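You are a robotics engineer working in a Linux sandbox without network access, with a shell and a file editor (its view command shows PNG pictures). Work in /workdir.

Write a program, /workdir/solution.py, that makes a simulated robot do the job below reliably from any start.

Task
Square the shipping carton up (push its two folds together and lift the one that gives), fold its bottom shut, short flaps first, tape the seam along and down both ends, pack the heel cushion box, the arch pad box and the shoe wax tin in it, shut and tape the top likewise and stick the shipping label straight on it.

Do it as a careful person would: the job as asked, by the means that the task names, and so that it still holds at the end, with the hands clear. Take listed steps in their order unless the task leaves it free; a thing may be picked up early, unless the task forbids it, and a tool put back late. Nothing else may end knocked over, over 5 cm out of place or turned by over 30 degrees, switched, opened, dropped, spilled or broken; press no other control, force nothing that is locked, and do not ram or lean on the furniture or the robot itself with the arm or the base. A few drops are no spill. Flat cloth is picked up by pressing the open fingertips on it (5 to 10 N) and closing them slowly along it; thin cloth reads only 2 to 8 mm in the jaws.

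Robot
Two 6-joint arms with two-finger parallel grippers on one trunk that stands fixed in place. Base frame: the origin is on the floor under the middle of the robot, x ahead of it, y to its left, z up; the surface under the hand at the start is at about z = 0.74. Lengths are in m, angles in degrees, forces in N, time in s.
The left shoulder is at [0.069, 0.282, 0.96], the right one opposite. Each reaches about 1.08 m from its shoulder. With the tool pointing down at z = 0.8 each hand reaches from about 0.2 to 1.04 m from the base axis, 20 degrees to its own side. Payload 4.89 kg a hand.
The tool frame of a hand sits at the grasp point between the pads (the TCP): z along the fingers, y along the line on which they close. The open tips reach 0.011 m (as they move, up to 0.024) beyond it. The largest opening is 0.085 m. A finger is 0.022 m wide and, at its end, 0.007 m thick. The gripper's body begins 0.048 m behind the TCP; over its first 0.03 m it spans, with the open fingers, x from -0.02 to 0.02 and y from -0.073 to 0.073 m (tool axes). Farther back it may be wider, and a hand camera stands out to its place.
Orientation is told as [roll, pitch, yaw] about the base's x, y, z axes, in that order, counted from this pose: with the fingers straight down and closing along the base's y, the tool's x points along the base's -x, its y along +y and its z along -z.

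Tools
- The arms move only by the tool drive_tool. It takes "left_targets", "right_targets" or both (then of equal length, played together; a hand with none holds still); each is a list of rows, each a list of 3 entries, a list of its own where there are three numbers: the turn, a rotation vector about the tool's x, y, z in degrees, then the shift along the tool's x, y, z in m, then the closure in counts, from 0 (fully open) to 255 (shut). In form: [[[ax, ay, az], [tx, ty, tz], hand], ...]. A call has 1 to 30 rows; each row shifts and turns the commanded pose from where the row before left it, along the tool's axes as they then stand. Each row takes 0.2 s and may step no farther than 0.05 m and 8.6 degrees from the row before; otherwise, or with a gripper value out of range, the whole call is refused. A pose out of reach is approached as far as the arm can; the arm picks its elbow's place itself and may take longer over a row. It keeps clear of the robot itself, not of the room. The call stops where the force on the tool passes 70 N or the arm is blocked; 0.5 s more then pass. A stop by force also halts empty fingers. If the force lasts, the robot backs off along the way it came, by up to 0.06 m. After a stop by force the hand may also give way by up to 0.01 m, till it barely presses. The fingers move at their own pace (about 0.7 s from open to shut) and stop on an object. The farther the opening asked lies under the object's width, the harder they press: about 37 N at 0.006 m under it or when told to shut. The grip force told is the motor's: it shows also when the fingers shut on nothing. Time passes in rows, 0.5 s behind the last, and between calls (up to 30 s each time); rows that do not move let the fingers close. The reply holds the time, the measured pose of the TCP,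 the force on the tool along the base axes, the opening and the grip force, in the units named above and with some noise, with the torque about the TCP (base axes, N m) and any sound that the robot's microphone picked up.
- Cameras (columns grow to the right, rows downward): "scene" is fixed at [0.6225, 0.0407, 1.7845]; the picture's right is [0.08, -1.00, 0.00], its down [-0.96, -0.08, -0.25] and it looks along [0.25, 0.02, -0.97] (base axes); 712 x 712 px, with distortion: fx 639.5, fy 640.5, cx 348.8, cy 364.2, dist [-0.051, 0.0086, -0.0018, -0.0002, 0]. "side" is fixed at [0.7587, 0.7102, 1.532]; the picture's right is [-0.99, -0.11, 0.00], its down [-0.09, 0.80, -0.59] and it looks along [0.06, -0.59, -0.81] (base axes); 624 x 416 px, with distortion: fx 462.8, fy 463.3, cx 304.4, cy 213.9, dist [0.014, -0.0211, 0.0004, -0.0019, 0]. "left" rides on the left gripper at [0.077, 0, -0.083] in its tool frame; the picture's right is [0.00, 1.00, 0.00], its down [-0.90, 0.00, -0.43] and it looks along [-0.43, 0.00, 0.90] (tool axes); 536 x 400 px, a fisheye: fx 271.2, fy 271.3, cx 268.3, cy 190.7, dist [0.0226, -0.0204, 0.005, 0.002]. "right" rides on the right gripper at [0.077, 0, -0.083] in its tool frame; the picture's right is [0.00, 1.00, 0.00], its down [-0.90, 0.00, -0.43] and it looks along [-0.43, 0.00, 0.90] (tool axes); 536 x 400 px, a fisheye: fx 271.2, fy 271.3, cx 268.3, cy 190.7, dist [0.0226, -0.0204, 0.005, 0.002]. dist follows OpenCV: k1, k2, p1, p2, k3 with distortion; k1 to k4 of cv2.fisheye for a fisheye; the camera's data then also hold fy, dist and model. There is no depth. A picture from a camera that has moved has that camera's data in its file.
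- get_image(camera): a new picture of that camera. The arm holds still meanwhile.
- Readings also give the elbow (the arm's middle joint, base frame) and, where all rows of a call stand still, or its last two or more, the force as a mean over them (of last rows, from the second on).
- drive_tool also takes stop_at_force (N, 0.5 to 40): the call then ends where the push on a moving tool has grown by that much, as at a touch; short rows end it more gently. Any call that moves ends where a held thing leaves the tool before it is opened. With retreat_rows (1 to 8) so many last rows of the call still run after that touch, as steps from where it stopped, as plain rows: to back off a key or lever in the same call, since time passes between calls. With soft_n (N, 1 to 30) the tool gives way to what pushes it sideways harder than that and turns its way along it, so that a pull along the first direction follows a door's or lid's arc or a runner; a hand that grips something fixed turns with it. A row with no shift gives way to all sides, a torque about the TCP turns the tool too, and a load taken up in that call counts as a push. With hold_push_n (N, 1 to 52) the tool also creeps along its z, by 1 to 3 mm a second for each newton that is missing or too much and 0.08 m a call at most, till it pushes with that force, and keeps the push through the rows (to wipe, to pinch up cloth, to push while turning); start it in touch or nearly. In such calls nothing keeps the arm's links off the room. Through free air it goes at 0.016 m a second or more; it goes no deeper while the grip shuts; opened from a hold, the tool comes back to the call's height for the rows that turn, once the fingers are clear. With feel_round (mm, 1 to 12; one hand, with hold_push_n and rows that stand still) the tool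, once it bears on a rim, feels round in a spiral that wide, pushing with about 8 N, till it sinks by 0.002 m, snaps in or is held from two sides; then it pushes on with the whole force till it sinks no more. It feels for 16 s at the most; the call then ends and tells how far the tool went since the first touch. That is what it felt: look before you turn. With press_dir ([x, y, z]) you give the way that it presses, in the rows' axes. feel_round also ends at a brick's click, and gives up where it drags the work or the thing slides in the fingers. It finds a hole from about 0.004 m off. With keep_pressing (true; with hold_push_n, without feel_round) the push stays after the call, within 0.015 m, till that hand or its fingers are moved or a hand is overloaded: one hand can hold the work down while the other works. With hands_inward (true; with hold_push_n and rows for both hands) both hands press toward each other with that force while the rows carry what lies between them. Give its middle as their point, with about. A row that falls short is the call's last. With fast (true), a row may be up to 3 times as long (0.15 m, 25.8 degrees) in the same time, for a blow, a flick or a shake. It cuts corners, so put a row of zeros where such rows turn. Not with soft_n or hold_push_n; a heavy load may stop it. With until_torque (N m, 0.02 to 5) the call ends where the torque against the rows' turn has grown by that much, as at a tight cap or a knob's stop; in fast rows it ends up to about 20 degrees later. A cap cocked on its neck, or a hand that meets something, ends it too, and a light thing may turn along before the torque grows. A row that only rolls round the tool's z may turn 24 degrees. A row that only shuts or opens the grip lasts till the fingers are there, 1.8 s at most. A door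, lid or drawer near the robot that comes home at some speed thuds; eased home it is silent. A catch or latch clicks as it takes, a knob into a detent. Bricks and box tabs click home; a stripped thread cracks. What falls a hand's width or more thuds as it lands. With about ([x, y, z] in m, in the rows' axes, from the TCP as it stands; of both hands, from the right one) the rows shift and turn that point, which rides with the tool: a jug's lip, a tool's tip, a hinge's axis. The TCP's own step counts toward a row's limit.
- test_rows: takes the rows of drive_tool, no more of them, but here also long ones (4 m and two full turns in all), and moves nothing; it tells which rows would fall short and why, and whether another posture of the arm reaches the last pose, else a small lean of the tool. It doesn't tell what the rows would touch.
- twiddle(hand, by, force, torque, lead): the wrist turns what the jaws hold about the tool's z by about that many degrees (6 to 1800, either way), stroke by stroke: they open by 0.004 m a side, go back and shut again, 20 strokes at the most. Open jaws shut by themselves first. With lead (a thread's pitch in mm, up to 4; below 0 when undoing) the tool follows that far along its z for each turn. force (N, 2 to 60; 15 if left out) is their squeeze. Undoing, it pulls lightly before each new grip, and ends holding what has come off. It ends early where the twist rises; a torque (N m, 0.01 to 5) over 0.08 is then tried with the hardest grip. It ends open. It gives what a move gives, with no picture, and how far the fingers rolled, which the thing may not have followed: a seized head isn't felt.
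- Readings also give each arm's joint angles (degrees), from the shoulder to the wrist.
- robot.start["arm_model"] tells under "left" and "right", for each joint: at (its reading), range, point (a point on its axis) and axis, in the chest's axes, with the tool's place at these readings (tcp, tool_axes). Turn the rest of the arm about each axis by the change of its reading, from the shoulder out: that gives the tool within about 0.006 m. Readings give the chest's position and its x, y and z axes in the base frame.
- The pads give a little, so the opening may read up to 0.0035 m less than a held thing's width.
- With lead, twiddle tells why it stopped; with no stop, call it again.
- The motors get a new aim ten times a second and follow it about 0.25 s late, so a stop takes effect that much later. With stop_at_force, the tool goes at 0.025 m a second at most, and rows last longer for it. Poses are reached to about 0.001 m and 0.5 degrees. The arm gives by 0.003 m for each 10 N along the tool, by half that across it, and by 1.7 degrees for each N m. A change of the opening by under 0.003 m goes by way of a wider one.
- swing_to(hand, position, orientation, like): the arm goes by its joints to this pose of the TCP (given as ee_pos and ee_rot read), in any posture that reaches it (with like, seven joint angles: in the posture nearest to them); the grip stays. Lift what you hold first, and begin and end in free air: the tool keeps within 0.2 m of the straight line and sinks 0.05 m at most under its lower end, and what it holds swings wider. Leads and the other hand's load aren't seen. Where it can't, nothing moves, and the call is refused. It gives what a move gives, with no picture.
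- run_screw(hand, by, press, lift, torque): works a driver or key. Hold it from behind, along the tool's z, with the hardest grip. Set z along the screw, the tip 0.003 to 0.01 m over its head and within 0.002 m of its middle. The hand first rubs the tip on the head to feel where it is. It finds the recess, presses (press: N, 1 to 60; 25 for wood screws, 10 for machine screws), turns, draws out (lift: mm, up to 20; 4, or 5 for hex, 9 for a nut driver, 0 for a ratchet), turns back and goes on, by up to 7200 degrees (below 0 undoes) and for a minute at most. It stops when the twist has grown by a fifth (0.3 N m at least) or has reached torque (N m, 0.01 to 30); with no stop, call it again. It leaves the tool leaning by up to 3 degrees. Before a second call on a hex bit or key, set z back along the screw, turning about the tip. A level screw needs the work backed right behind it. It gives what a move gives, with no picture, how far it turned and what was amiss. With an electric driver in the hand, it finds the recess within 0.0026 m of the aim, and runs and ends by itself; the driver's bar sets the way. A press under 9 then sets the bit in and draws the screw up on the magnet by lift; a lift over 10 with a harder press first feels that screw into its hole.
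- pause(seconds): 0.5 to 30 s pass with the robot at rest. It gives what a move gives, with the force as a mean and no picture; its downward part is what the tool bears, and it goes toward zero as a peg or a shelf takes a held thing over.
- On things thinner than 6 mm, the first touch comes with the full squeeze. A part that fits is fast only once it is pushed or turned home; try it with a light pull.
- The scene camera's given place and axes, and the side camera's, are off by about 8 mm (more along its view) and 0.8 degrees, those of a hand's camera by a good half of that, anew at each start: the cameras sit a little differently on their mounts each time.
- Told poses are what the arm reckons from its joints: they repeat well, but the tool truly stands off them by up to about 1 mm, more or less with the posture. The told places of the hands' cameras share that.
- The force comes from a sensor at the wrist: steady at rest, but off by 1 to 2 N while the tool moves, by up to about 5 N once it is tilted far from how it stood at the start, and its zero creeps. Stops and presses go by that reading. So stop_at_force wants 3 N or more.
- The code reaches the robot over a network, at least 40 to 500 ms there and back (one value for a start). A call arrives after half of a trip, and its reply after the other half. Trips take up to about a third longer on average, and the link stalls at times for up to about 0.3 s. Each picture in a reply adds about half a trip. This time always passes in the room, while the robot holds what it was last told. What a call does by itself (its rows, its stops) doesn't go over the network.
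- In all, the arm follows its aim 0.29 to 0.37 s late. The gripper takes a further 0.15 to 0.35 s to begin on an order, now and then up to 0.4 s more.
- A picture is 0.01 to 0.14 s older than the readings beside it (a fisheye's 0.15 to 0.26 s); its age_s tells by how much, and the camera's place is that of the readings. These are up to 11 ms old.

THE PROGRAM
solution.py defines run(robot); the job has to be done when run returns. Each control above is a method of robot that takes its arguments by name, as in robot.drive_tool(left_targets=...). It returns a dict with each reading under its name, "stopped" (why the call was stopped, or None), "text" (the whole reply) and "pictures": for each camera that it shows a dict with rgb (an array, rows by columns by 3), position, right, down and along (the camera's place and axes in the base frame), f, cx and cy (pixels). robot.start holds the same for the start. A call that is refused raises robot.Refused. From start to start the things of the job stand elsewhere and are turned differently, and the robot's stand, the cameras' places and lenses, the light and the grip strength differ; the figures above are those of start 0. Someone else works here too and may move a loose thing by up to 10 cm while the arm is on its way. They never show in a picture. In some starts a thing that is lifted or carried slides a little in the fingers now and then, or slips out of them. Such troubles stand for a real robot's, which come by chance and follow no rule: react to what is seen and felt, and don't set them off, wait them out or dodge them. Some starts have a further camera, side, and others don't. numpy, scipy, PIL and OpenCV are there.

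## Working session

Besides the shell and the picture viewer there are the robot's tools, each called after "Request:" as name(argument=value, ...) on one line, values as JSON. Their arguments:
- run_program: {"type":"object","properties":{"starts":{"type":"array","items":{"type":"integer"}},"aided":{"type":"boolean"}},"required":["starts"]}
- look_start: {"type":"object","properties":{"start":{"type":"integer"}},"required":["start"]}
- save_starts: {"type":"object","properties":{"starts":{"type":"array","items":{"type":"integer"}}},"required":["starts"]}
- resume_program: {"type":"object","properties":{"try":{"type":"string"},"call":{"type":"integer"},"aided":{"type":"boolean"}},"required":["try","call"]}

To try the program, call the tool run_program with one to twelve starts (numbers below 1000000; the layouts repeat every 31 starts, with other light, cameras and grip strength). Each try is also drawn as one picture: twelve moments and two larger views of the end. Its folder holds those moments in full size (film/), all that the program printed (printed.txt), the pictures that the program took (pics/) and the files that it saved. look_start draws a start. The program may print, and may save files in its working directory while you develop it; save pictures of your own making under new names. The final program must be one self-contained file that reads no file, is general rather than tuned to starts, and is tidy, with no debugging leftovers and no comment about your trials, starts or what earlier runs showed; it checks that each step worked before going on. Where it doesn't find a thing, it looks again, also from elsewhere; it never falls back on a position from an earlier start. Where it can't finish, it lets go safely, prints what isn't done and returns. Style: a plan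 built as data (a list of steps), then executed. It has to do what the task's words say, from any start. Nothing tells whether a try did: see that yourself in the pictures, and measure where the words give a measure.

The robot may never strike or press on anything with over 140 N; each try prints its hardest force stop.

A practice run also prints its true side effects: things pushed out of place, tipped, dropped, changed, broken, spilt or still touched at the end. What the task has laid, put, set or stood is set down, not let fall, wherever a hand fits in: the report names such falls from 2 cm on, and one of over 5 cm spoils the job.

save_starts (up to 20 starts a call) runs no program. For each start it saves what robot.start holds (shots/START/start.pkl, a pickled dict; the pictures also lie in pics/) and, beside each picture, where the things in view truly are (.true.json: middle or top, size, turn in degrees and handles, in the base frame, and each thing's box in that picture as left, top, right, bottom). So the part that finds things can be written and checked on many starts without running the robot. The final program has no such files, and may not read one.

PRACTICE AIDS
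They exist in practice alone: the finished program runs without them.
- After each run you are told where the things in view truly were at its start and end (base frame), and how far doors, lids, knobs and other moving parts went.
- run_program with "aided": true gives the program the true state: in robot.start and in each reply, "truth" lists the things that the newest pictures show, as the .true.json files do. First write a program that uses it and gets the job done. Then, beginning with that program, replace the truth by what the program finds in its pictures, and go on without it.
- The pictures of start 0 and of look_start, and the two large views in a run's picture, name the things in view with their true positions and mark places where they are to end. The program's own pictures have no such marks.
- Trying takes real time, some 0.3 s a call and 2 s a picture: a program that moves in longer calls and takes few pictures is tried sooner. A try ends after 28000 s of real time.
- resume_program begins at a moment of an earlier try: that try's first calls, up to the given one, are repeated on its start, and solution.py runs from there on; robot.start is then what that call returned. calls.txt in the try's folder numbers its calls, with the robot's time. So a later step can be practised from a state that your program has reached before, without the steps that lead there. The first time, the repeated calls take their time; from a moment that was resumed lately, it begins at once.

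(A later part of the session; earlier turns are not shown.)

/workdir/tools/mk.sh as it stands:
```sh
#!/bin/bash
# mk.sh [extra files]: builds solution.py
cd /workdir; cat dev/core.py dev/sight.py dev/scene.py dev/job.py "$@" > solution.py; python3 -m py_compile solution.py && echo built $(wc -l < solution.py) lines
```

```bash
cd /workdir && head -32 runs/053_start183/log.txt | cut -c1-200
```

```text
147 294.3 draw_gun_out:1637/tr/ap[12] |r 931 -271 883 F0.1 -0.1 0.2 o60.1
151 300.3 draw_gun_out:1638[2] |r 932 -273 813 F0.3 -0.3 1.1 o60.1 STOP in row 2 (right hand): the force on the tool changed
152 301.5 draw_gun_out:1640[2] |r 934 -272 813 F-2.8 -1.1 7.1 o60.8
153 304.7 draw_gun_out:1641[8] |r 876 -272 813 F2.8 0.6 6.4 o60.8
154 306.0 draw_gun_out:1642[2] |r 874 -271 888 F-0.4 -0.2 -0.7 o60.1
155 309.3 draw_gun_out:1643/tr/fi[11] |r 847 -403 1050 F-0.6 0.8 -0.2 o85.3
   loc#1 tape gun 954.1 -161.7 92.6 | sh 0.96 fm 38 n 145 fits 1 cpu 0.1
159 314.3 draw_gun_out:1637/tr/ap[9] |r 897 -270 884 F-0.2 -0.4 0.5 o60.1
163 320.3 draw_gun_out:1638[2] |r 898 -271 813 F-0.3 -0.3 1.1 o60.1 STOP in row 2 (right hand): the force on the tool changed
164 321.5 draw_gun_out:1640[2] |r 898 -272 813 F-3.6 0.6 7.2 o60.3
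165 324.5 draw_gun_out:1641[7] |r 845 -272 813 F3.0 -0.1 6.2 o60.8
166 325.7 draw_gun_out:1642[2] |r 844 -271 889 F0.1 -0.4 -0.4 o60.1
167 329.6 draw_gun_out:1643/tr/fi[13] |l 765 -195 1049 F-1.4 -0.8 0.1 o84.8 |r 811 -404 1049 F-0.2 0.6 0.1 o85.3
   loc#3 tape gun 926.0 -165.8 88.4 | sh 0.95 fm 38 n 181 fits 4 cpu 0.8
172 337.5 draw_gun_out:1637/tr/ap[16] |l 620 420 1080 F-0.4 -1.2 0.2 o85.3 |r 861 -270 884 F0.1 -0.3 -0.1 o60.1
176 343.5 draw_gun_out:1638[2] |r 862 -272 813 F0.0 -0.7 1.3 o60.1 STOP in row 2 (right hand): the force on the tool changed
177 344.7 draw_gun_out:1640[2] |r 862 -272 813 F-1.0 -0.3 7.4 o60.8
178 346.5 draw_gun_out:1641[5] |r 845 -273 813 F3.4 -1.0 6.4 o60.3
179 347.8 draw_gun_out:1642[2] |r 844 -272 888 F0.0 0.0 -0.8 o60.1
180 352.1 draw_gun_out:1643/tr/fi[16] |l 729 -196 1050 F-1.3 -0.8 -0.3 o84.8 |r 776 -405 1050 F0.1 0.4 0.0 o84.8
   loc#5 tape gun 928.6 -180.7 77.7 | sh 0.97 fm 49 n 203 fits 1 cpu 0.1
PRINT The carton is packed, taped and labelled.
```

```bash
cd /workdir && tools/mk.sh dev/dbg.py && wc -l solution.py dev/*.py && ls runs | tail -5
```

```text
built 2123 lines
  2123 solution.py
   452 dev/core.py
   167 dev/dbg.py
    39 dev/dbg_old.py
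    19 dev/e1.py
    29 dev/e10.py
    15 dev/e11.py
    25 dev/e12.py
    31 dev/e13.py
    19 dev/e2.py
    28 dev/e3.py
    27 dev/e4.py
    42 dev/e5.py
    34 dev/e6.py
    38 dev/e7.py
    34 dev/e8.py
     7 dev/e9.py
   776 dev/job.py
    47 dev/kin.py
    96 dev/lib0.py
    44 dev/ops.py
    21 dev/s1.py
   190 dev/scene.py
   538 dev/sight.py
    13 dev/stray.py
    12 dev/tp.py
    21 dev/tumble.py
    33 dev/x1.py
  4920 total
050_start181
050_start183
051_start183
052_start183
053_start183
```

```bash
cd /workdir && cat dev/job.py
```

```text
# -------------------------------------------------------------- hand poses

WORK_X, WORK_YAW = 0.735, 50
ACROSS = yawed(-90) @ DOWN
GUN_GRASP = Pose(vec(-0.173, 0.035, 0), frame(vec(sind(10), 0, -cosd(10)), X), 0.0)
GUN_BALLS = np.vstack([balls_along((0, 0, -0.016), (0, 0, 0.016), 0.011),
                       balls_along((-0.16, 0.035, 0), (-0.28, 0.035, 0), 0.016),
                       *(balls_along((-0.025, 0.02, k), (-0.06, 0.04, k), 0.016) for k in (-0.012, 0.012)),
                       np.c_[block(ROLL, (0.08, 0.08, 0.034), form=ROUND)[:, ::2].reshape(-1, 3), np.full(30, 0.014)]])

# The right wall's angle as the carton opens, the right hand's lean and the push of both hands in N.
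OPENING_ARC = ((18, -5, 25), (25, -5, 20), (35, -5, 16), (50, -10, 11), (65, -15, 7))
BESIDE_FOLDS, LEAST_OPENING, AJAR, PAST_SQUARE = (0, -5, -7), 11, 17, 131

# Spots along a fold, from its middle, and the most that the room at each of them counts for.
FOLD_SPOTS = ((0, 0.018), (0.012, 0.007), (-0.012, 0.007), (0.024, 0.006), (-0.024, 0.006))

# The roller's way: along the seam and over the top face in mm, and the gun's steepness.
TAPE_UP_WALL = ((-117, -31, 100), (-117, -20, 100))
TAPE_ONTO_TOP = ((-117, -5, 100), (-124, 2, 99), (-124, 9, 97), (-117, 14, 93), (-107, 15, 88), (-105, 7, 85), (-80, 6, 83))
TAPE_FIRST_HALF = ((-50, 6, 80), (-20, 6, 75))
TAPE_SECOND_HALF = ((30, 5, 55), (80, 4.5, 34), (95, 5, 8), (110, 4.5, 2))
TAPE_ROUND_EDGE = ((117, 11, 0), (127, 7, 0), (130, -2, 0), (122, -7, 0), (122, -14, 0))
TAPE_OFF_EDGE = ((126, -10, 0), (131, -10, 0), (131, -12, 0), (122, -14, 0))
TAPE_START, TAPE_END, TAPE_BASE = (-122, -44, 100), (122, -42, 0), 0.0012

# The label's pinched end as it is laid: angle and distance from its far edge, and the hand's pitch.
LABEL_ARC = ((55, 0.135, 30), (51, 0.12, 30), (45, 0.119, 28), (32, 0.12, 28), (20, 0.121, 28), (12, 0.121, 28),
             (7, 0.119, 28))
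LABEL_PINCH, LABEL_EDGE = 0.016, vec(-LABEL_LENGTH / 2, 0.038, TAPE_BASE)
LABEL_PEEL = (0, 0.01), (0.001, 0.02), (0.005, 0.04), (0.012, 0.06), (0.02, 0.09), (0.02, 0.13)


def touch_pose(point, normal, R, o=0.0):
    """The fingertips just touch the plane through a point, from the side that its normal faces."""
    return Pose.tip(point + normal * (0.011 * abs(R[:, 0] @ normal) + (0.007 + o / 2) * abs(R[:, 1] @ normal)), R, o)


def leaning(lean, camera):
    """Axes of a hand that points down, its wrist leaning toward a level vector by its length in degrees."""
    angle = np.linalg.norm(lean)
    return frame(-Z * cosd(angle) - lean * (sind(angle) / max(angle, 1e-9)), camera)


def flap_pose(hinge, out, angle, radius, R, o=0.0, away=0.0):
    """The fingertips on the outside of a flap that is folded inward by an angle."""
    along, normal = Z * cosd(angle) - out * sind(angle), out * cosd(angle) + Z * sind(angle)
    return touch_pose(hinge + along * radius + normal * (BOARD + away), normal, R, o)


def wall_pose(hand, splay, pitch, flip, raised, away):
    """Both fingertips against an end wall, as seen from the middle of the carton."""
    out = Y * SIDE[hand]
    R = frame(vec(cosd(pitch), 0, -sind(pitch)) * cosd(splay) - out * sind(splay), out * flip)
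    return Pose.tip(out * (HALF_LENGTH + away) + R[:, 0] * flip * 0.011 + raised, R, 0.05)


def fold_poses(angle, lean, push, pitch=0):
    """The hands at the two folds of the lying carton, as seen from the middle of its lowest wall."""
    R = rot(X, lean) @ rot(Y, -pitch) @ ACROSS
    fold = vec(0, -LENGTH / 2 - WIDTH * cosd(angle), BOARD + WIDTH * sind(angle))
    overlap = 0.006 * (angle > 0) + 0.026 * sind(pitch)
    return {'left': Pose.tip(vec(0, LENGTH / 2 + 0.013 - push * SIDE_GIVE, 0.0015), ACROSS, 0.052),
            'right': Pose.tip(fold - R[:, 0] * (0.013 - push * SIDE_GIVE) + R[:, 2] * overlap, R, 0.052)}


def bending_pose(angle, lean, pitch, away=0.0):
    """The right fingertips against the right wall of the lying carton."""
    along, out = vec(0, -cosd(angle), sind(angle)), vec(0, -sind(angle), -cosd(angle))
    R = rot(X, lean * ramp(angle, 90, 125)) @ rot(Y, -pitch * ramp(angle, 25, 60)) @ ACROSS
    tip = along * WIDTH - Y * 0.014 - Z * 0.02 if angle < 90 else along * 0.16 + out * 0.003 - R[:, 0] * 0.011
    return Pose.tip(vec(0, -LENGTH / 2 - away, 0.003) + tip, R)


def squaring_balls():
    """The room that squaring takes: the right wall with the hand beside it, and the left wall as it leans out."""
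    hand = bending_pose(AJAR, 0, 0, 0.008)
    walls = [balls_along(vec(x, y, 0), vec(x, y - WIDTH * cosd(angle), WIDTH * sind(angle)), 0.002)
             for y, angle in ((-LENGTH / 2, AJAR), (LENGTH / 2 - BOARD, PAST_SQUARE)) for x in np.arange(-0.14, 0.145, 0.01)]
    return np.vstack(walls + [moved_balls(hand_balls(0), hand.p, hand.R)])


def roller_pose(along, up, steepness):
    """The hand that holds the gun's roller at a place given in mm, as seen from the middle of the seam."""
    nose = -vec(cosd(steepness), 0, sind(steepness))
    return GUN_GRASP.placed(vec(along / 1000, 0, up / 1000 + TAPE_BASE), np.column_stack([nose, np.cross(Y, nose), Y]))


def pinch_pose(point, ahead, pitch, o=0.0):
    """One finger under a sheet and one over it."""
    return Pose.tip(point, frame(ahead * cosd(pitch) - Z * sind(pitch), np.cross(ahead, Z))).opened(o)


def laying_pose(angle, distance, pitch):
    """The hand that lays the label, as seen from the middle of the seam."""
    return pinch_pose(LABEL_EDGE + vec(cosd(angle), 0, sind(angle)) * distance, -X, pitch)


def at(origin, Q, station):
    return {hand: pose.placed(origin, Q) for hand, pose in station.items()}


# --------------------------------------------------------------------- job

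class Job:
    """The steps of the job. Each one looks, acts, and checks what it did."""

    def __init__(self, robot):
        self.rig = Rig(robot)
        self.bench = Bench(self.rig)
        self.carton = self.bench.carton
        self.held = dict.fromkeys(HANDS)
        self.homes = {}

    def survey(self):
        self.bench.survey()

    def room_at(self, balls, place):
        moved = moved_balls(balls, vec(place[0], place[1], TABLE), yawed(place[2]))
        return self.rig.room_gap(moved, ('bench', 'carton'))

    # ---- squaring up

    def spot_at_fold(self, hand, place):
        """The room that a hand finds beside a fold of the flat carton, and how far from the fold's middle."""
        pose = fold_poses(*BESIDE_FOLDS)[hand]
        balls = moved_balls(hand_balls(pose.o), pose.p + Y * WIDTH / 2, pose.R)
        balls = balls[balls[:, 2] < 0.12]
        return max((min(self.room_at(balls + (along, 0, 0, 0), place), most), along) for along, most in FOLD_SPOTS)

    def sliding_way(self):
        """Places through which the flat carton slides to where the hands have room at its folds; none if they have."""
        start = self.carton.place[:3]
        corners = block(Z * 0.004, (2 * (LONG_HINGE + FLAP), LENGTH + WIDTH + BOARD, 0))[0]
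        rim = np.vstack([balls_along(a, b, 0.002) for a, b in zip(corners, np.roll(corners, 1, 0))])

        def room(place):
            gap = self.room_at(rim, place)
            return gap if gap < 0 else min(gap, *(self.spot_at_fold(hand, place)[0] for hand in HANDS))

        def merit(place):
            return room(place) - 0.05 * abs(place[0] - 0.75) - 0.0002 * abs(place[2]) - 0.02 * abs(place[1] - 0.04)

        if 0.735 < start[0] < 0.81 and abs(start[2]) < 10 and room(start) > 0.008:
            return []
        goal = vec(*max(product(np.arange(0.75, 0.812, 0.015), start[1] + np.arange(-0.1, 0.1, 0.004), (-7, 0, 7)), key=merit))
        nudges = np.array(list(product((0, -0.004, 0.004, -0.008, 0.008), (0, -0.004, 0.004, -0.008, 0.008), [0])))
        way = [start]
        for left in range(max(4, int(abs(goal[2] - start[2]) / 3)) + 2, 1, -1):
            ahead = way[-1] + (goal - way[-1]) / left
            way.append(ahead + max(nudges, key=lambda n: min(self.room_at(rim, ahead + n), 0.008) - 0.1 * np.abs(n).sum()))
        return way[1:] + [goal]

    def make_room(self):
        """Slides the flat carton, under the fingertips, to where both folds can be reached."""
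        rig, carton, way = self.rig, self.carton, self.sliding_way()

        def press(place, height, spots):
            return at(vec(place[0], place[1], TABLE + height), yawed(place[2]),
                      {h: Pose.tip(vec(-spots[1], spots[0] * SIDE[h], 0), ACROSS, 0.052) for h in HANDS})

        if not way or carton.shear > LEAST_OPENING:
            return
        spots = rig.choose([(0.15, 0), (0.15, 0.05), (0.15, 0.09), (0.12, 0.09), (0.1, 0.1)],
                           lambda spots: [press(place, 0.1, spots) for place in (carton.place, way[-1])])
        self.bench.approach(carton, press(carton.place, 0.1, spots))
        way = self.sliding_way() or way[-1:]
        rig.move(press(carton.place, 0.025, spots))
        rig.move(*(press(place, 0.004, spots) for place in (carton.place, carton.place, *way)), step=0.01, turn=3)
        rig.move(press(way[-1], 0.02, spots), press(way[-1], 0.1, spots))
        carton.place[:3] = way[-1]
        self.bench.find(carton)
        require(not self.sliding_way() or carton.is_near(way[-1], 0.008, 3), 'the carton did not slide along')

    def open_up(self):
        """Pushes the two folds together and lifts the one that gives."""
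        rig, carton = self.rig, self.carton
        along = {hand: self.spot_at_fold(hand, carton.place)[1] for hand in HANDS}

        def folds(angle, lean, push, pitch=0, shift=0.0, up=0.0):
            poses = fold_poses(angle, lean, push, pitch)
            return at(carton.front(), carton.axes(), {h: poses[h] + vec(along[h], -shift, up) for h in HANDS})

        def room_to_square(shift):
            balls = moved_balls(squaring_balls() - (0, shift, 0, 0), carton.front(), carton.axes())
            return min(rig.room_gap(balls, ['carton', 'bench', 'order board']), 0.01)

        def arc(shift, pitch):
            return [folds(*way, pitch * ramp(way[0], 18, 50), shift * ramp(way[0], 25, 50)) for way in OPENING_ARC]

        def gives(push):
            rig.move(folds(10, -5, push), step=0.005, dwell=3)
            rig.move(*arc(shift, pitch)[:3], step=0.012)
            return (rig.force('left') - rig.force('right')) @ carton.axes()[:, 1] / 2 < 26

        if carton.shear > LEAST_OPENING:
            return
        self.bench.approach(carton, folds(*BESIDE_FOLDS, up=0.11))
        shifts = max(np.linspace(0, 0.02, 5), key=room_to_square), 0.025
        shift, pitch = rig.choose(product(shifts, (0, 10, 20, 30)), lambda option: arc(*option)[2:],
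                                  ['carton', 'bench', 'order board', *self.bench.goods], 0.01)
        require(rig.move(folds(*BESIDE_FOLDS), stop_at_force=8), 'something is in the way')
        lifted = folds(0, -5, 11)
        lifted['right'] += carton.axes() @ vec(0, 0.001, 0.03)
        carton.opened = True
        rig.move(folds(0, -5, 10), lifted, step=0.007)
        if not any(gives(push) for push in (32, 45)):
            rig.move(lifted, folds(0, -5, 10), folds(*BESIDE_FOLDS), step=0.012)
            raise Failure('neither fold gives')
        rig.move(*arc(shift, pitch)[3:], step=0.012)
        rig.pause(3)
        rig.move(folds(50, -10, 0, pitch, shift), folds(35, -5, -5, pitch, shift), folds(22, 0, -8, pitch, shift, 0.03), step=0.02)
        carton.place[:2] -= shift * carton.axes()[:2, 1]
        carton.place = carton.sheared(AJAR)
        self.bench.find(carton)
        require(carton.shear > LEAST_OPENING, 'the carton did not open')

    def set_square(self):
        """Holds the carton by a flap and bends its walls past square, so that they spring back to it."""
        rig, carton = self.rig, self.carton
        R = rot(Y, -55) @ DOWN

        def pin(back, up):
            return at(carton.front(), carton.axes(), {'left': touch_pose(vec(-0.124 - back, -0.026, BOARD + up), Z, R)})

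        def bend(angle, slant, away=0.0, up=0.0):
            return at(carton.front() + Z * up, carton.axes(), {'right': bending_pose(angle, *slant, away)})

        start = carton.shear
        slant = rig.choose(product((0, 15, 30), (15, 25, 35)),
                           lambda slant: [{**pin(0, 0.02), **bend(a, slant)} for a in (60, 90, 110, PAST_SQUARE)], ['carton'])
        away = rig.choose((0.008, 0.003), lambda away: [bend(start, slant, away)], ['carton'], 0.014)
        self.bench.approach(carton, {**pin(0.06, 0.04), **bend(start, slant, away, 0.07)}, margin=0.02)
        way = {**pin(0.025, 0.01), **bend(start, slant, away, 0.03)}, {**pin(0, 0.005), **bend(start, slant, away)}
        require(rig.move(*way, step=0.03, stop_at_force=12), 'something is in the way')
        rig.move(pin(0, -0.0045), step=0.005, dwell=1)
        rig.move(*(bend(angle, slant) for angle in np.linspace(start, PAST_SQUARE, 10)), step=0.035)
        rig.pause(8)
        rig.move(*(bend(angle, slant) for angle in (120, 105, 90, 75)), bend(65, slant, 0.02), step=0.035)
        rig.move({**pin(0, 0.012), **bend(65, slant, 0.03, 0.03)}, pin(0.06, 0.04))
        carton.place = carton.sheared(80)
        self.bench.find(carton)
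        require(carton.shear > 72, 'the carton does not stay square')

    # ---- turning the carton

    def work_place(self):
        """The place on the bench with the most room round the standing carton."""
        probe = np.array([[0, 0, 0.04, 0], [0.05, 0, 0.04, 0]])
        y = max(np.arange(-0.08, 0.16, 0.005),
                key=lambda y: min(self.room_at(probe, (WORK_X, y, 0)), 0.225) - 0.1 * abs(y - 0.04))
        return vec(WORK_X, y)

    def carry(self, tipped, yaw):
        """Takes the carton between both hands and sets it down at the work place, tipped and turned."""
        rig, carton = self.rig, self.carton
        tip, goal = tipped - carton.tipped, np.r_[self.work_place(), yaw]

        def way():
            corners = all_corners(carton.shape(90, *carton.place[4:])) - Z * carton.height(90, carton.tipped)
            frames = []
            for share, lift in [(0, 0)] + [(f, 0.014) for f in np.linspace(0, 1, 13)] + [(1, -0.0015)]:
                x, y, turn = carton.place[:3] + (goal - carton.place[:3]) * share
                Q = yawed(turn) @ rot(Y, tip * share)
                frames.append((vec(x, y, TABLE + lift - (corners @ Q[2]).min()), Q))
            return frames

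        def hold(frame, away, grips):
            return at(*frame, {h: wall_pose(h, *grip, away) for h, grip in grips.items()})

        def stations(grips):
            return [hold(frames[0], 0.03, grips), hold(frames[-1], 0.025, grips)] + [hold(f, 0, grips) for f in frames[::2]]

        if not tip and carton.is_near(goal, 0.035, 9):
            return
        frames, grips, raised = way(), {}, rot(Y, -tip) @ Z * 0.012 * (tipped == TOP_UP)
        pitches = (45, 55, 35, 65, 25) if tip else (60, 75, 45, 90)
        options = [(splay, pitch, flip, raised) for splay, pitch, flip in product((45, 35, 55, 28, 65, 20), pitches, (1, -1))
< truncated lines 281-481 >
...aning(X * 20, X), o).placed(*carton.top())}

        def steady(height, along, lean):
            return {'left': touch_pose(vec(along, -0.07, height), Z, leaning(-Y * lean, -Y)).placed(origin, Q)}

        def roller(way_point):
            return {'right': self.held['right'].carrying(roller_pose(*(way_point + offset)).placed(origin, Q))}

        def roll(way, step):
            rig.move(*(roller(way_point) for way_point in way), step=step, turn=6, dwell=2)

        def lay(way, step):
            roll(way, step)
            require(not rig.heard('snap'), 'the tape has torn')

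        def lean_on_end(force):
            """Corrects the way toward this push on the far wall; tells whether the push is nearly there."""
            excess = (rig.force('right') - idle_force) @ Q[:, 0] - force
            offset[0] += np.clip(excess * 0.4, -2.5, 2.5)
            return excess > -2.5

        self.keep_in_place()
        self.take_gun()
        self.bench.approach(carton, hold(0.11, OPEN))
        origin, Q = carton.top()
        rig.move(hold(0.06, OPEN), hold(0.004, 0.065), hold(-0.009, 0.065), step=0.014)
        carton.flaps[:] = FLAPS_SHUT
        self.bench.map_room()

        rig.travel(roller(TAPE_START - X * 25))
        self.check_hold('right')
        roll([TAPE_START - X * 12], 0.012)
        idle_force, idle_torque, reach, push = rig.force('right'), rig.torque('right'), -4.0, 0.0
        rig.sounds, shut, walls = '', rig.opening('right'), []
        while push < 6 - 1.5 * rig.heard('rip') and rig.opening('right') < shut + 0.001 - 0.0006 * rig.heard('rip'):
            reach += np.clip((5.7 - push) * 1.2, 1, 4)
            require(reach < 24, 'the roller does not meet the carton')
            roll([TAPE_START + X * reach], 0.006)
            push = (rig.torque('right') - idle_torque) @ Q[:, 1] / 0.164
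            walls += [reach - push * 1.2] * bool(push > 3)
        offset[0] = min(walls, default=reach - push * 1.2)
        lay(TAPE_UP_WALL, 0.008)
        require(rig.heard('rip'), 'the tape did not take hold')
        lay(TAPE_ONTO_TOP, 0.008)
        offset[1] = np.clip(((rig.force('right') - idle_force)[2] - 10) * 0.35, -4, 4)
        lay(TAPE_FIRST_HALF, 0.012)

        rest = [roller(way_point) for way_point in TAPE_FIRST_HALF[-1:] + TAPE_SECOND_HALF + (TAPE_END,)]
        spot = rig.choose(product((0, -0.03, 0.03), (15, 25, 35)),
                          lambda spot: [{**steady(0, *spot), **station} for station in rest], ['carton'])
        rig.move({'left': rig.aim['left'].back(0.04).opened(OPEN) + Q[:, 0] * 0.02})
        rig.travel(steady(0.03, *spot), margin=0.015)
        free_force = rig.force('left')
        rig.move(steady(-0.005, *spot), step=0.012, dwell=2)
        rig.bear_down('left', 20, free_force)

        lay(TAPE_SECOND_HALF, 0.012)
        offset[:2] = offset[0] + offset[1], 0
        lay(TAPE_ROUND_EDGE, 0.005)
        for _ in range(6):
            if (rig.force('right') - idle_force)[2] > 5:
                lay(TAPE_OFF_EDGE, 0.005)
            elif lean_on_end(5.5):
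                break
            else:
                lay(TAPE_ROUND_EDGE[-1:], 0.005)
        roll([TAPE_END], 0.008)
        for steepness in (40, 48, 52, 55, 58, 61, 65, 70):
            lean_on_end(5.5 if steepness < 50 else 7)
            roll([TAPE_END + Z * steepness], 0.008)
            if rig.heard('snap'):
                break
        rig.move(roller(TAPE_END + vec(30, 0, steepness)), steady(0.05, *spot), step=0.015)

    def check_tape(self):
        """Looks for flaps that stay shut, and for the strip along the seam and on both end walls."""
        bench, carton, views = self.bench, self.carton, []
        azimuths = {'left': (140, 120, 160), 'right': (300, 285, 270)}
        spots = [(vec(along, 0, 0), Z) for along in np.linspace(-0.1, 0.1, 7)]
        spots += [(vec(end * HALF_LENGTH, 0, -depth), X * end) for end in (-1, 1) for depth in (0.012, 0.025)]

        def is_taped(spot, normal):
            origin, Q = carton.top()
            points = origin + (spot + np.outer((-0.055, -0.008, 0.008, 0.055), Y)) @ Q.T
            contrasts = [view.tape_contrast(points, Q @ normal) for view in views]
            return max((c for c in contrasts if c is not None), default=1) > 0.12

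        for turn in range(3):
            self.rig.travel(bench.viewpoints(carton.top()[0], HANDS, turn, azimuths, 0.26, 0.2))
            views = bench.shoot('scene', *HANDS) + views
            if not bench.locate(carton, views[:3]):
                views = bench.find(carton)
            bench.map_room()
            require(carton.flaps[1] > 80, 'the flaps do not stay shut')
            spots = [spot for spot in spots if not is_taped(*spot)]
            if not spots:
                carton.bottom_shut = True
                return
        raise Failure('the tape does not cover the seam')

    # ---- packing

    def pack(self, name, along, across, inset, camera, lean):
        """Sets an article on the carton's floor, at a place given from its middle; it goes in clear of the wall."""
        rig, bench, carton, article = self.rig, self.bench, self.carton, self.bench.goods[name]
        width, grasp = article.extent(article.place[4])[1], Pose(Z * 0.028, leaning(-Y * lean, Y * camera), 0.0)
        corners = all_corners(article.shape_in_hand())

        def stowed(inset=0.0, up=0.0):
            return (grasp + vec(along, across + inset, 2 * BOARD + up)).placed(carton.foot(), carton.top()[1])

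        if article not in bench.things:
            return
        self.keep_in_place()
        grasps = sorted((grasp.placed(Z * article.place[3], yawed(turn)) for turn in article.grip_turns()),
                        key=lambda option: np.linalg.norm(turn_between(article.axes() @ option.R, stowed().R)))
        self.take('left', article, grasps, width, np.c_[corners, np.full(len(corners), 0.002)])
        bench.approach(carton, {'left': stowed(inset, 0.215)})
        self.check_hold('left')
        way = stowed(inset, 0.21), stowed(inset, 0.05), stowed(inset, 0.05), stowed(0, 0.048)
        if not rig.move(*({'left': self.held['left'].carrying(pose)} for pose in way), step=0.025, dwell=1, stop_at_force=20):
            self.feel_hold('left')
            require(rig.aim['left'].p[2] < stowed(up=0.075).p[2], 'something is in the way')
            rig.move({'left': rig.aim['left'] + Z * 0.008})
        self.set_down('left', stowed().opened(width + 0.012))
        rig.move({'left': rig.aim['left'] + Z * 0.05}, {'left': stowed(inset / 2, 0.22).opened(width + 0.012)}, step=0.035)
        if not bench.is_packed(article):
            bench.lose(article, article.place)
            raise Failure('the %s is not in the carton' % name)

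    # ---- labelling

    def label_poses(self):
        """The left hand looks on while the right one holds the label over the carton."""
        watch = self.bench.viewpoints(self.carton.top()[0], ['left'], 0, {'left': (60, 80, 40)}, 0.24, 0.17)
        return {**watch, 'right': laying_pose(60, 0.16, 30).placed(*self.carton.top())}

    def peel_label(self):
        """Pinches the label's free end and peels it off the feeder."""
        rig, bench, feeder = self.rig, self.bench, self.bench.feeder

        def peel(ahead, up, o=0.0, pitch=20):
            point = vec(LABEL_PINCH - LABEL_LENGTH / 2 + ahead, 0, FEEDER_HEIGHT + 0.0005 + up)
            return {'right': pinch_pose(point, X, pitch, o).placed(feeder.foot(), feeder.axes())}

        if feeder not in bench.settled:
            self.keep_in_place()
            bench.approach(feeder, peel(-0.045, 0.002, 0.03, 27), margin=0.015)
            rig.move(peel(0, 0.002, 0.03), step=0.015)
            rig.move(peel(0, 0.006), dwell=4, may_stop=True)
            rig.move(*(peel(*way) for way in LABEL_PEEL), step=0.012)
            rig.load['right'] = balls_along((0, 0, 0.07), (0, 0, 0.1), 0.05)
            bench.settled.append(feeder)
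        rig.travel(self.label_poses())
        if refine(feeder, feeder.place, bench.shoot('scene'), bench.others(feeder)).share > 0.7:
            rig.load['right'] = None
            bench.settled.remove(feeder)
            raise Failure('the label is still on the feeder')

    def lay_label(self):
        """Lays the label along one top flap, from its far edge on, and presses it down."""
        rig, carton = self.rig, self.carton

        def press(along, height, lean):
            return {'left': touch_pose(LABEL_EDGE + vec(along, 0, height), Z, leaning(lean, -X), 0.05).placed(*carton.top())}

        def dabs(*spots):
            return [press(along, height, lean) for along in spots for height in (0.01, -0.004, -0.004, 0.01)]

        if rig.load['right'] is None:
            return
        self.bench.approach(carton, self.label_poses())
        rig.load['right'] = None
        rig.move(*({'right': laying_pose(*way).placed(*carton.top())} for way in LABEL_ARC), step=0.009)
        lean = rig.choose([vec(along, across, 0) for across in (-8, 0, 8, 16) for along in (-8, 0)],
                          lambda lean: [{**press(along, 0.03, lean), 'right': rig.aim['right']} for along in (0.023, 0.06)],
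                          ['carton'], 0.012)
        rig.travel(press(0.023, 0.03, lean), margin=0.015)
        rig.move(*dabs(0.023, 0.06)[:-1], step=0.012)
        loose = rig.aim['right'].opened(0.008) + Z * 0.001
        rig.move({'right': loose}, dwell=3, may_stop=True)
        rig.move({'right': loose.back(0.04)}, {'right': loose.back(0.08) + Z * 0.03}, step=0.008)
        rig.move(press(0.06, 0.01, lean), *dabs(0.095, 0.122), press(0.122, 0.06, lean), step=0.012)

    def check_label(self):
        bench, carton = self.bench, self.carton
        views = bench.find(carton)
        origin, Q = carton.top()
        label = Label('label', *(origin + Q[:, 1] * LABEL_EDGE[1])[:2], carton.place[2] + 90, origin[2] - TABLE + 0.001)
        require(bench.locate(label, views), 'the label is not on the carton')
        require(abs(wrap(label.place[2] - carton.place[2], 90)) < 5, 'the label is not straight')

    # ---- ending, and mending what went wrong

    def withdraw(self):
        self.rig.travel(PARKED)

    def free_hands(self):
        """Takes the hands off whatever they touch, notes what they have lost and puts back what they hold."""
        rig, bench, retreats = self.rig, self.bench, {}
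        rig.pause()
        for hand, held in self.held.items():
            if held and not self.is_holding(hand):
                pose, place = self.homes[held.thing]
                bench.lose(held.thing, np.r_[place[:2] + (rig.aim[hand].p - pose.p)[:2], place[2:]])
                self.held[hand] = rig.load[hand] = None
            if rig.room_gap(rig.body(hand), ['back']) < 0.02:
                aim = rig.aim[hand] if rig.load[hand] is not None else rig.aim[hand].opened(max(rig.aim[hand].o, 0.01))
                retreats[hand] = max(aim.back(0.04) + Z * 0.02, aim + Z * 0.05, key=lambda pose: min(slack(joints(hand, pose)), 0))
        if retreats:
            rig.move(retreats, step=0.015, may_stop=True)
        for hand in HANDS:
            if self.held[hand]:
                self.put_back(hand)

    def recover(self):
        """After a step has failed, frees the hands and looks anew, from other sides."""
        bench = self.bench
        self.free_hands()
        if bench.surveyed:
            for thing in dict.fromkeys(bench.missing + [self.carton]):
                if isinstance(thing, Article) and thing.dropped and bench.is_packed(thing):
                    bench.things.remove(thing)
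                else:
                    bench.find(thing)
                bench.missing = [other for other in bench.missing if other is not thing]

    def let_go(self):
        """Sets down, right where it is, whatever could not be put back."""
        rig = self.rig
        for hand in HANDS:
            if rig.load[hand] is not None:
                rig.move({hand: rig.aim[hand] + Z * (TABLE - rig.aim[hand].p[2])}, stop_at_force=4)
                rig.load[hand] = None
                rig.grip(**{hand: OPEN})
                rig.move({hand: rig.aim[hand] + Z * 0.1}, may_stop=True)


# A step that fails is tried again, after going back by so many steps.
Step = namedtuple('Step', 'title action arguments back tries', defaults=((), 0, 6))

PLAN = [
    Step('find the things on the bench', Job.survey),
    Step('make room at the folds of the carton', Job.make_room),
    Step('push the folds together and lift one', Job.open_up, back=1),
    Step('set the carton square', Job.set_square),
    Step('stand it bottom up', Job.carry, (BOTTOM_UP, 0)),
    Step('turn its bottom seam to the gun', Job.carry, (BOTTOM_UP, WORK_YAW)),
    Step('fold the short bottom flaps', Job.fold_short_flaps, (125,)),
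    Step('fold the long bottom flaps', Job.fold_long_flaps),
    Step('tape the bottom', Job.tape),
    Step('put the gun back', Job.return_gun),
    Step('check the bottom tape', Job.check_tape, back=2, tries=4),
    Step('lay the carton on its side', Job.carry, (TURNED, 0)),
    Step('stand it top up', Job.carry, (TOP_UP, 0)),
    Step('turn its top seam to the gun', Job.carry, (TOP_UP, WORK_YAW)),
    Step('pack the heel cushion box', Job.pack, ('heel cushion box', 0.036, -0.033, 0.009, 1, 3)),
    Step('pack the arch pad box', Job.pack, ('arch pad box', -0.036, -0.022, 0, 1, 4)),
    Step('pack the shoe wax tin', Job.pack, ('shoe wax tin', 0.036, 0.06, -0.015, -1, 12)),
    Step('fold the short top flaps', Job.fold_short_flaps, (120,)),
    Step('fold the long top flaps', Job.fold_long_flaps),
    Step('tape the top', Job.tape),
    Step('put the gun back', Job.return_gun),
    Step('check the top tape', Job.check_tape, back=2, tries=4),
    Step('peel the label off the feeder', Job.peel_label),
    Step('stick the label on', Job.lay_label),
    Step('check the label', Job.check_label, tries=2),
    Step('take the hands away', Job.withdraw),
]


def run(robot):
    job, troubles = Job(robot), (Failure, ValueError, robot.Refused)
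    number, failures, setbacks = 0, Counter(), 0
    while number < len(PLAN):
        step = PLAN[number]
        try:
            job.bench.side = setbacks
            if setbacks:
                job.recover()
                setbacks = 0
            step.action(job, *step.arguments)
            number += 1
        except troubles as trouble:
            print('Trouble while trying to %s: %s.' % (step.title, trouble))
            failures[number] += 1
            if failures[number] >= step.tries:
                break
            number, setbacks = number - step.back * (not setbacks), failures[number]
    else:
        print('The carton is packed, taped and labelled.')
        return
    for action in (job.free_hands, job.let_go, job.withdraw):
        with suppress(*troubles):
            action()
    print('Not done: %s.' % '; '.join(step.title for step in PLAN[number:]))
```

Request:
run_program(starts=[184,187,190,193,196,199,202,205,208,211,214,217])

```text
start 184: the program ran to its end; ended at 764 s after 411 calls; force stops 0; side effects: none; picture: runs/054_start184/film.png
truly, at the start (base frame, m): shipping carton middle [0.869, -0.002, 0.742], turned -130.0 degrees; heel cushion box middle [0.867, 0.302, 0.767], turned 59.0 degrees; shipping carton inside top [0.835, 0.027, 0.833], turned -130.0 degrees; arch pad box middle [0.798, 0.343, 0.764], turned 59.0 degrees; shoe wax tin middle [0.73, 0.384, 0.761], turned 59.0 degrees; shipping label middle [0.69, -0.342, 0.815], turned -124.0 degrees; label feeder middle [0.702, -0.35, 0.777], turned -124.0 degrees; shipping carton back bottom flap middle [0.679, -0.077, 0.752], turned to 0.0 degrees (shut 90.0, open 0.0); shipping carton right bottom flap middle [0.669, -0.095,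 0.745], turned to -0.0 degrees (shut 90.0, open 0.0); shipping carton back wall middle [0.753, -0.139, 0.752], turned to 178.0 degrees (shut 90.0, open 0.0); shipping carton back top flap middle [0.826, -0.202, 0.752], turned to 0.0 degrees (shut 90.0, open 0.0); order board middle [0.8, 0.342, 0.744], turned 59.0 degrees
truly, at the end (base frame, m): shipping carton middle [0.79, 0.079, 0.792], turned -39.0 degrees; heel cushion box middle [0.725, 0.052, 0.765], turned 51.0 degrees; shipping carton inside top [0.733, 0.008, 0.748], turned -39.0 degrees; arch pad box middle [0.777, 0.0, 0.762], turned 51.0 degrees; shoe wax tin middle [0.674, -0.014, 0.76], turned 63.0 degrees; shipping label middle [0.714, -0.025, 0.845], turned -130.0 degrees; label feeder middle [0.702, -0.35, 0.777], turned -124.0 degrees; order board middle [0.8, 0.342, 0.744], turned 59.0 degrees; red tape gun middle [0.894, -0.46, 0.769], turned 85.0 degrees; shipping carton left top flap middle [0.684, 0.048, 0.839], turned to 89.9 degrees (shut 90.0, open 0.0)
truly, parts that move: shipping carton back bottom flap turns from 90 (shut) to 0 (open) degrees: 0 at the start, 0 to 90.3 on the way, 90 at the end; shipping carton right bottom flap turns from 90 (shut) to 0 (open) degrees: -0 at the start, -0 to 122.1 on the way, 89.7 at the end; shipping carton back wall turns from 90 (shut) to 0 (open) degrees: 178 at the start, 48.7 to 178 on the way, 92.1 at the end; shipping carton back top flap turns from 90 (shut) to 0 (open) degrees: 0 at the start, -2.5 to 90.3 on the way, 90.1 at the end; shipping carton left bottom flap turns from 90 (shut) to 0 (open) degrees: 0 at the start, 0 to 116.8 on the way, 89.7 at the end; shipping carton front bottom flap turns from 90 (shut) to 0 (open) degrees: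 0 at the start, 0 to 90.3 on the way, 90 at the end; shipping carton left wall turns from 90 (shut) to 0 (open) degrees: 2 at the start, 2 to 131.3 on the way, 87.9 at the end; shipping carton left top flap turns from 90 (shut) to 0 (open) degrees: 0 at the start, 0 to 114.2 on the way, 89.9 at the end
Trouble while trying to put the gun back: the tape gun has slipped out of the fingers.
The carton is packed, taped and labelled.

start 187: the program ran to its end; ended at 718 s after 371 calls; force stops 0; side effects: none; picture: runs/054_start187/film.png
truly, at the start (base frame, m): shipping carton middle [0.788, 0.12, 0.742], turned -90.0 degrees; heel cushion box middle [0.821, 0.389, 0.767], turned 29.0 degrees; shipping carton inside top [0.743, 0.12, 0.833], turned -90.0 degrees; arch pad box middle [0.782, 0.459, 0.764], turned 29.0 degrees; shoe wax tin middle [0.743, 0.528, 0.761], turned 29.0 degrees; shipping label middle [0.709, -0.29, 0.815], turned -90.0 degrees; shipping carton back bottom flap middle [0.692, -0.06, 0.752], turned to 0.0 degrees (shut 90.0, open 0.0); shipping carton right bottom flap middle [0.696, -0.08, 0.745], turned to -0.0 degrees (shut 90.0, open 0.0); order board middle [0.783, 0.457, 0.744], turned 29.0 degrees; label feeder middle [0.723, -0.29, 0.777], turned -90.0 degrees; shipping carton back wall middle [0.788, -0.06, 0.752], turned to 178.0 degrees (shut 90.0, open 0.0); shipping carton right wall middle [0.788, -0.08, 0.745], turned to 2.0 degrees (shut 90.0, open 0.0); shipping carton front bottom flap middle [0.692, 0.12, 0.742], turned to 0.0 degrees (shut 90.0, open 0.0); shipping carton left bottom flap middle [0.696, 0.14, 0.749], turned to 0.0 degrees (shut 90.0, open 0.0); shipping carton back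 top flap middle [0.884, -0.06, 0.752], turned to 0.0 degrees (shut 90.0, open 0.0); shipping carton right top flap middle [0.88, -0.08, 0.745], turned to -0.0 degrees (shut 90.0, open 0.0)
truly, at the end (base frame, m): shipping carton middle [0.793, 0.112, 0.792], turned -40.0 degrees; heel cushion box middle [0.728, 0.087, 0.765], turned 51.0 degrees; shipping carton inside top [0.735, 0.042, 0.748], turned -40.0 degrees; arch pad box middle [0.778, 0.035, 0.762], turned 50.0 degrees; shoe wax tin middle [0.672, 0.021, 0.76], turned 34.0 degrees; shipping label middle [0.713, 0.011, 0.845], turned -130.0 degrees; label feeder middle [0.723, -0.29, 0.777], turned -90.0 degrees; order board middle [0.783, 0.457, 0.744], turned 29.0 degrees; red tape gun middle [0.884, -0.355, 0.769], turned 88.0 degrees; shipping carton left top flap middle [0.686, 0.083, 0.839], turned to 89.9 degrees (shut 90.0, open 0.0); shipping carton left wall middle [0.65, 0.112, 0.792], turned to 88.9 degrees (shut 90.0, open 0.0); shipping carton front top flap middle [0.764, 0.077, 0.843], turned to 90.1 degrees (shut 90.0, open 0.0)
truly, parts that move: shipping carton back bottom flap turns from 90 (shut) to 0 (open) degrees: 0 at the start, 0 to 90.3 on the way, 90 at the end; shipping carton right bottom flap turns from 90 (shut) to 0 (open) degrees: -0 at the start, -0 to 124.4 on the way, 89.7 at the end; shipping carton back wall turns from 90 (shut) to 0 (open) degrees: 178 at the start, 48.8 to 178 on the way, 91.1 at the end; shipping carton right wall turns from 90 (shut) to 0 (open) degrees: 2 at the start, 2 to 131.2 on the way, 88.9 at the end; shipping carton front bottom flap turns from 90 (shut) to 0 (open) degrees: 0 at the start, 0 to 90.3 on the way, 90 at the end;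 shipping carton left bottom flap turns from 90 (shut) to 0 (open) degrees: 0 at the start, 0 to 116 on the way, 89.7 at the end; shipping carton back top flap turns from 90 (shut) to 0 (open) degrees: 0 at the start, -1.6 to 90.3 on the way, 90.1 at the end; shipping carton right top flap turns from 90 (shut) to 0 (open) degrees: -0 at the start, -0 to 114.2 on the way, 89.9 at the end
The carton is packed, taped and labelled.

start 190: the program ran to its end; ended at 776 s after 411 calls; force stops 0; side effects: none; picture: runs/054_start190/film.png
truly, at the start (base frame, m): shipping carton middle [0.788, 0.02, 0.742], turned -90.0 degrees; heel cushion box middle [0.736, 0.272, 0.767], turned -81.0 degrees; shipping carton inside top [0.743, 0.02, 0.833], turned -90.0 degrees; arch pad box middle [0.815, 0.285, 0.764], turned -81.0 degrees; shoe wax tin middle [0.893, 0.298, 0.761], turned -81.0 degrees; shipping label middle [0.709, -0.39, 0.815], turned -90.0 degrees; shipping carton back bottom flap middle [0.692, -0.16, 0.752], turned to 0.0 degrees (shut 90.0, open 0.0); label feeder middle [0.723, -0.39, 0.777], turned -90.0 degrees; shipping carton back wall middle [0.788, -0.16, 0.752], turned to 178.0 degrees (shut 90.0, open 0.0); shipping carton back top flap middle [0.884, -0.16, 0.752], turned to 0.0 degrees (shut 90.0, open 0.0); shipping carton front bottom flap middle [0.692, 0.02, 0.742], turned to 0.0 degrees (shut 90.0, open 0.0); shipping carton left bottom flap middle [0.696, 0.04, 0.749], turned to 0.0 degrees (shut 90.0, open 0.0); red tape gun middle [0.888, -0.455, 0.769], turned 90.0 degrees; shipping carton left wall middle [0.788, 0.04, 0.749], turned to 2.0 degrees (shut 90.0, open 0.0); order board middle [0.813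, 0.285, 0.744], turned -81.0 degrees
truly, at the end (base frame, m): shipping carton middle [0.793, 0.041, 0.792], turned -41.0 degrees; heel cushion box middle [0.729, 0.014, 0.765], turned -130.0 degrees; shipping carton inside top [0.733, -0.029, 0.748], turned -41.0 degrees; arch pad box middle [0.777, -0.038, 0.762], turned -130.0 degrees; shoe wax tin middle [0.674, -0.051, 0.76], turned -76.0 degrees; shipping label middle [0.712, -0.061, 0.845], turned -132.0 degrees; label feeder middle [0.723, -0.39, 0.777], turned -90.0 degrees; red tape gun middle [0.882, -0.455, 0.769], turned 88.0 degrees; order board middle [0.813, 0.285, 0.744], turned -80.0 degrees; shipping carton back wall middle [0.676, -0.101, 0.792], turned to 91.5 degrees (shut 90.0, open 0.0); shipping carton back top flap middle [0.706, -0.067, 0.843], turned to 90.1 degrees (shut 90.0, open 0.0)
truly, parts that move: shipping carton back bottom flap turns from 90 (shut) to 0 (open) degrees: 0 at the start, 0 to 90.3 on the way, 90 at the end; shipping carton back wall turns from 90 (shut) to 0 (open) degrees: 178 at the start, 49.1 to 178 on the way, 91.5 at the end; shipping carton back top flap turns from 90 (shut) to 0 (open) degrees: 0 at the start, -1.5 to 90.3 on the way, 90.1 at the end; shipping carton front bottom flap turns from 90 (shut) to 0 (open) degrees: 0 at the start, 0 to 90.3 on the way, 90 at the end; shipping carton left bottom flap turns from 90 (shut) to 0 (open) degrees: 0 at the start, 0 to 118.3 on the way, 89.7 at the end; shipping carton left wall turns from 90 (shut) to 0 (open) degrees: 2 at the start, 2 to 130.9 on the way, 88.5 at the end; shipping carton left top flap turns from 90 (shut) to 0 (open) degrees: 0 at the start, 0 to 113.4 on the way, 89.9 at the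 end; shipping carton front top flap turns from 90 (shut) to 0 (open) degrees: 0 at the start, -1.1 to 90.3 on the way, 90.1 at the end
Trouble while trying to tape the top: the tape gun has slid in the fingers.
The carton is packed, taped and labelled.

start 193: the program ran to its end; ended at 781 s after 388 calls; force stops 0; side effects: none; picture: runs/054_start193/film.png
truly, at the start (base frame, m): shipping carton middle [0.787, 0.09, 0.742], turned -81.0 degrees; heel cushion box middle [0.922, 0.392, 0.767], turned 70.0 degrees; shipping carton inside top [0.743, 0.083, 0.833], turned -81.0 degrees; arch pad box middle [0.847, 0.42, 0.764], turned 70.0 degrees; shoe wax tin middle [0.772, 0.448, 0.761], turned 70.0 degrees; shipping label middle [0.726, -0.318, 0.815], turned -99.0 degrees; shipping carton back bottom flap middle [0.719, -0.102, 0.752], turned to 0.0 degrees (shut 90.0, open 0.0); shipping carton right bottom flap middle [0.726, -0.121, 0.745], turned to -0.0 degrees (shut 90.0, open 0.0); label feeder middle [0.74, -0.32, 0.777], turned -99.0 degrees; shipping carton back wall middle [0.814, -0.087, 0.752], turned to 178.0 degrees (shut 90.0, open 0.0); shipping carton front bottom flap middle [0.692, 0.076, 0.742], turned to 0.0 degrees (shut 90.0, open 0.0); shipping carton right wall middle [0.817, -0.108, 0.745], turned to 2.0 degrees (shut 90.0, open 0.0); shipping carton left bottom flap middle [0.692, 0.096, 0.749], turned to 0.0 degrees (shut 90.0, open 0.0)
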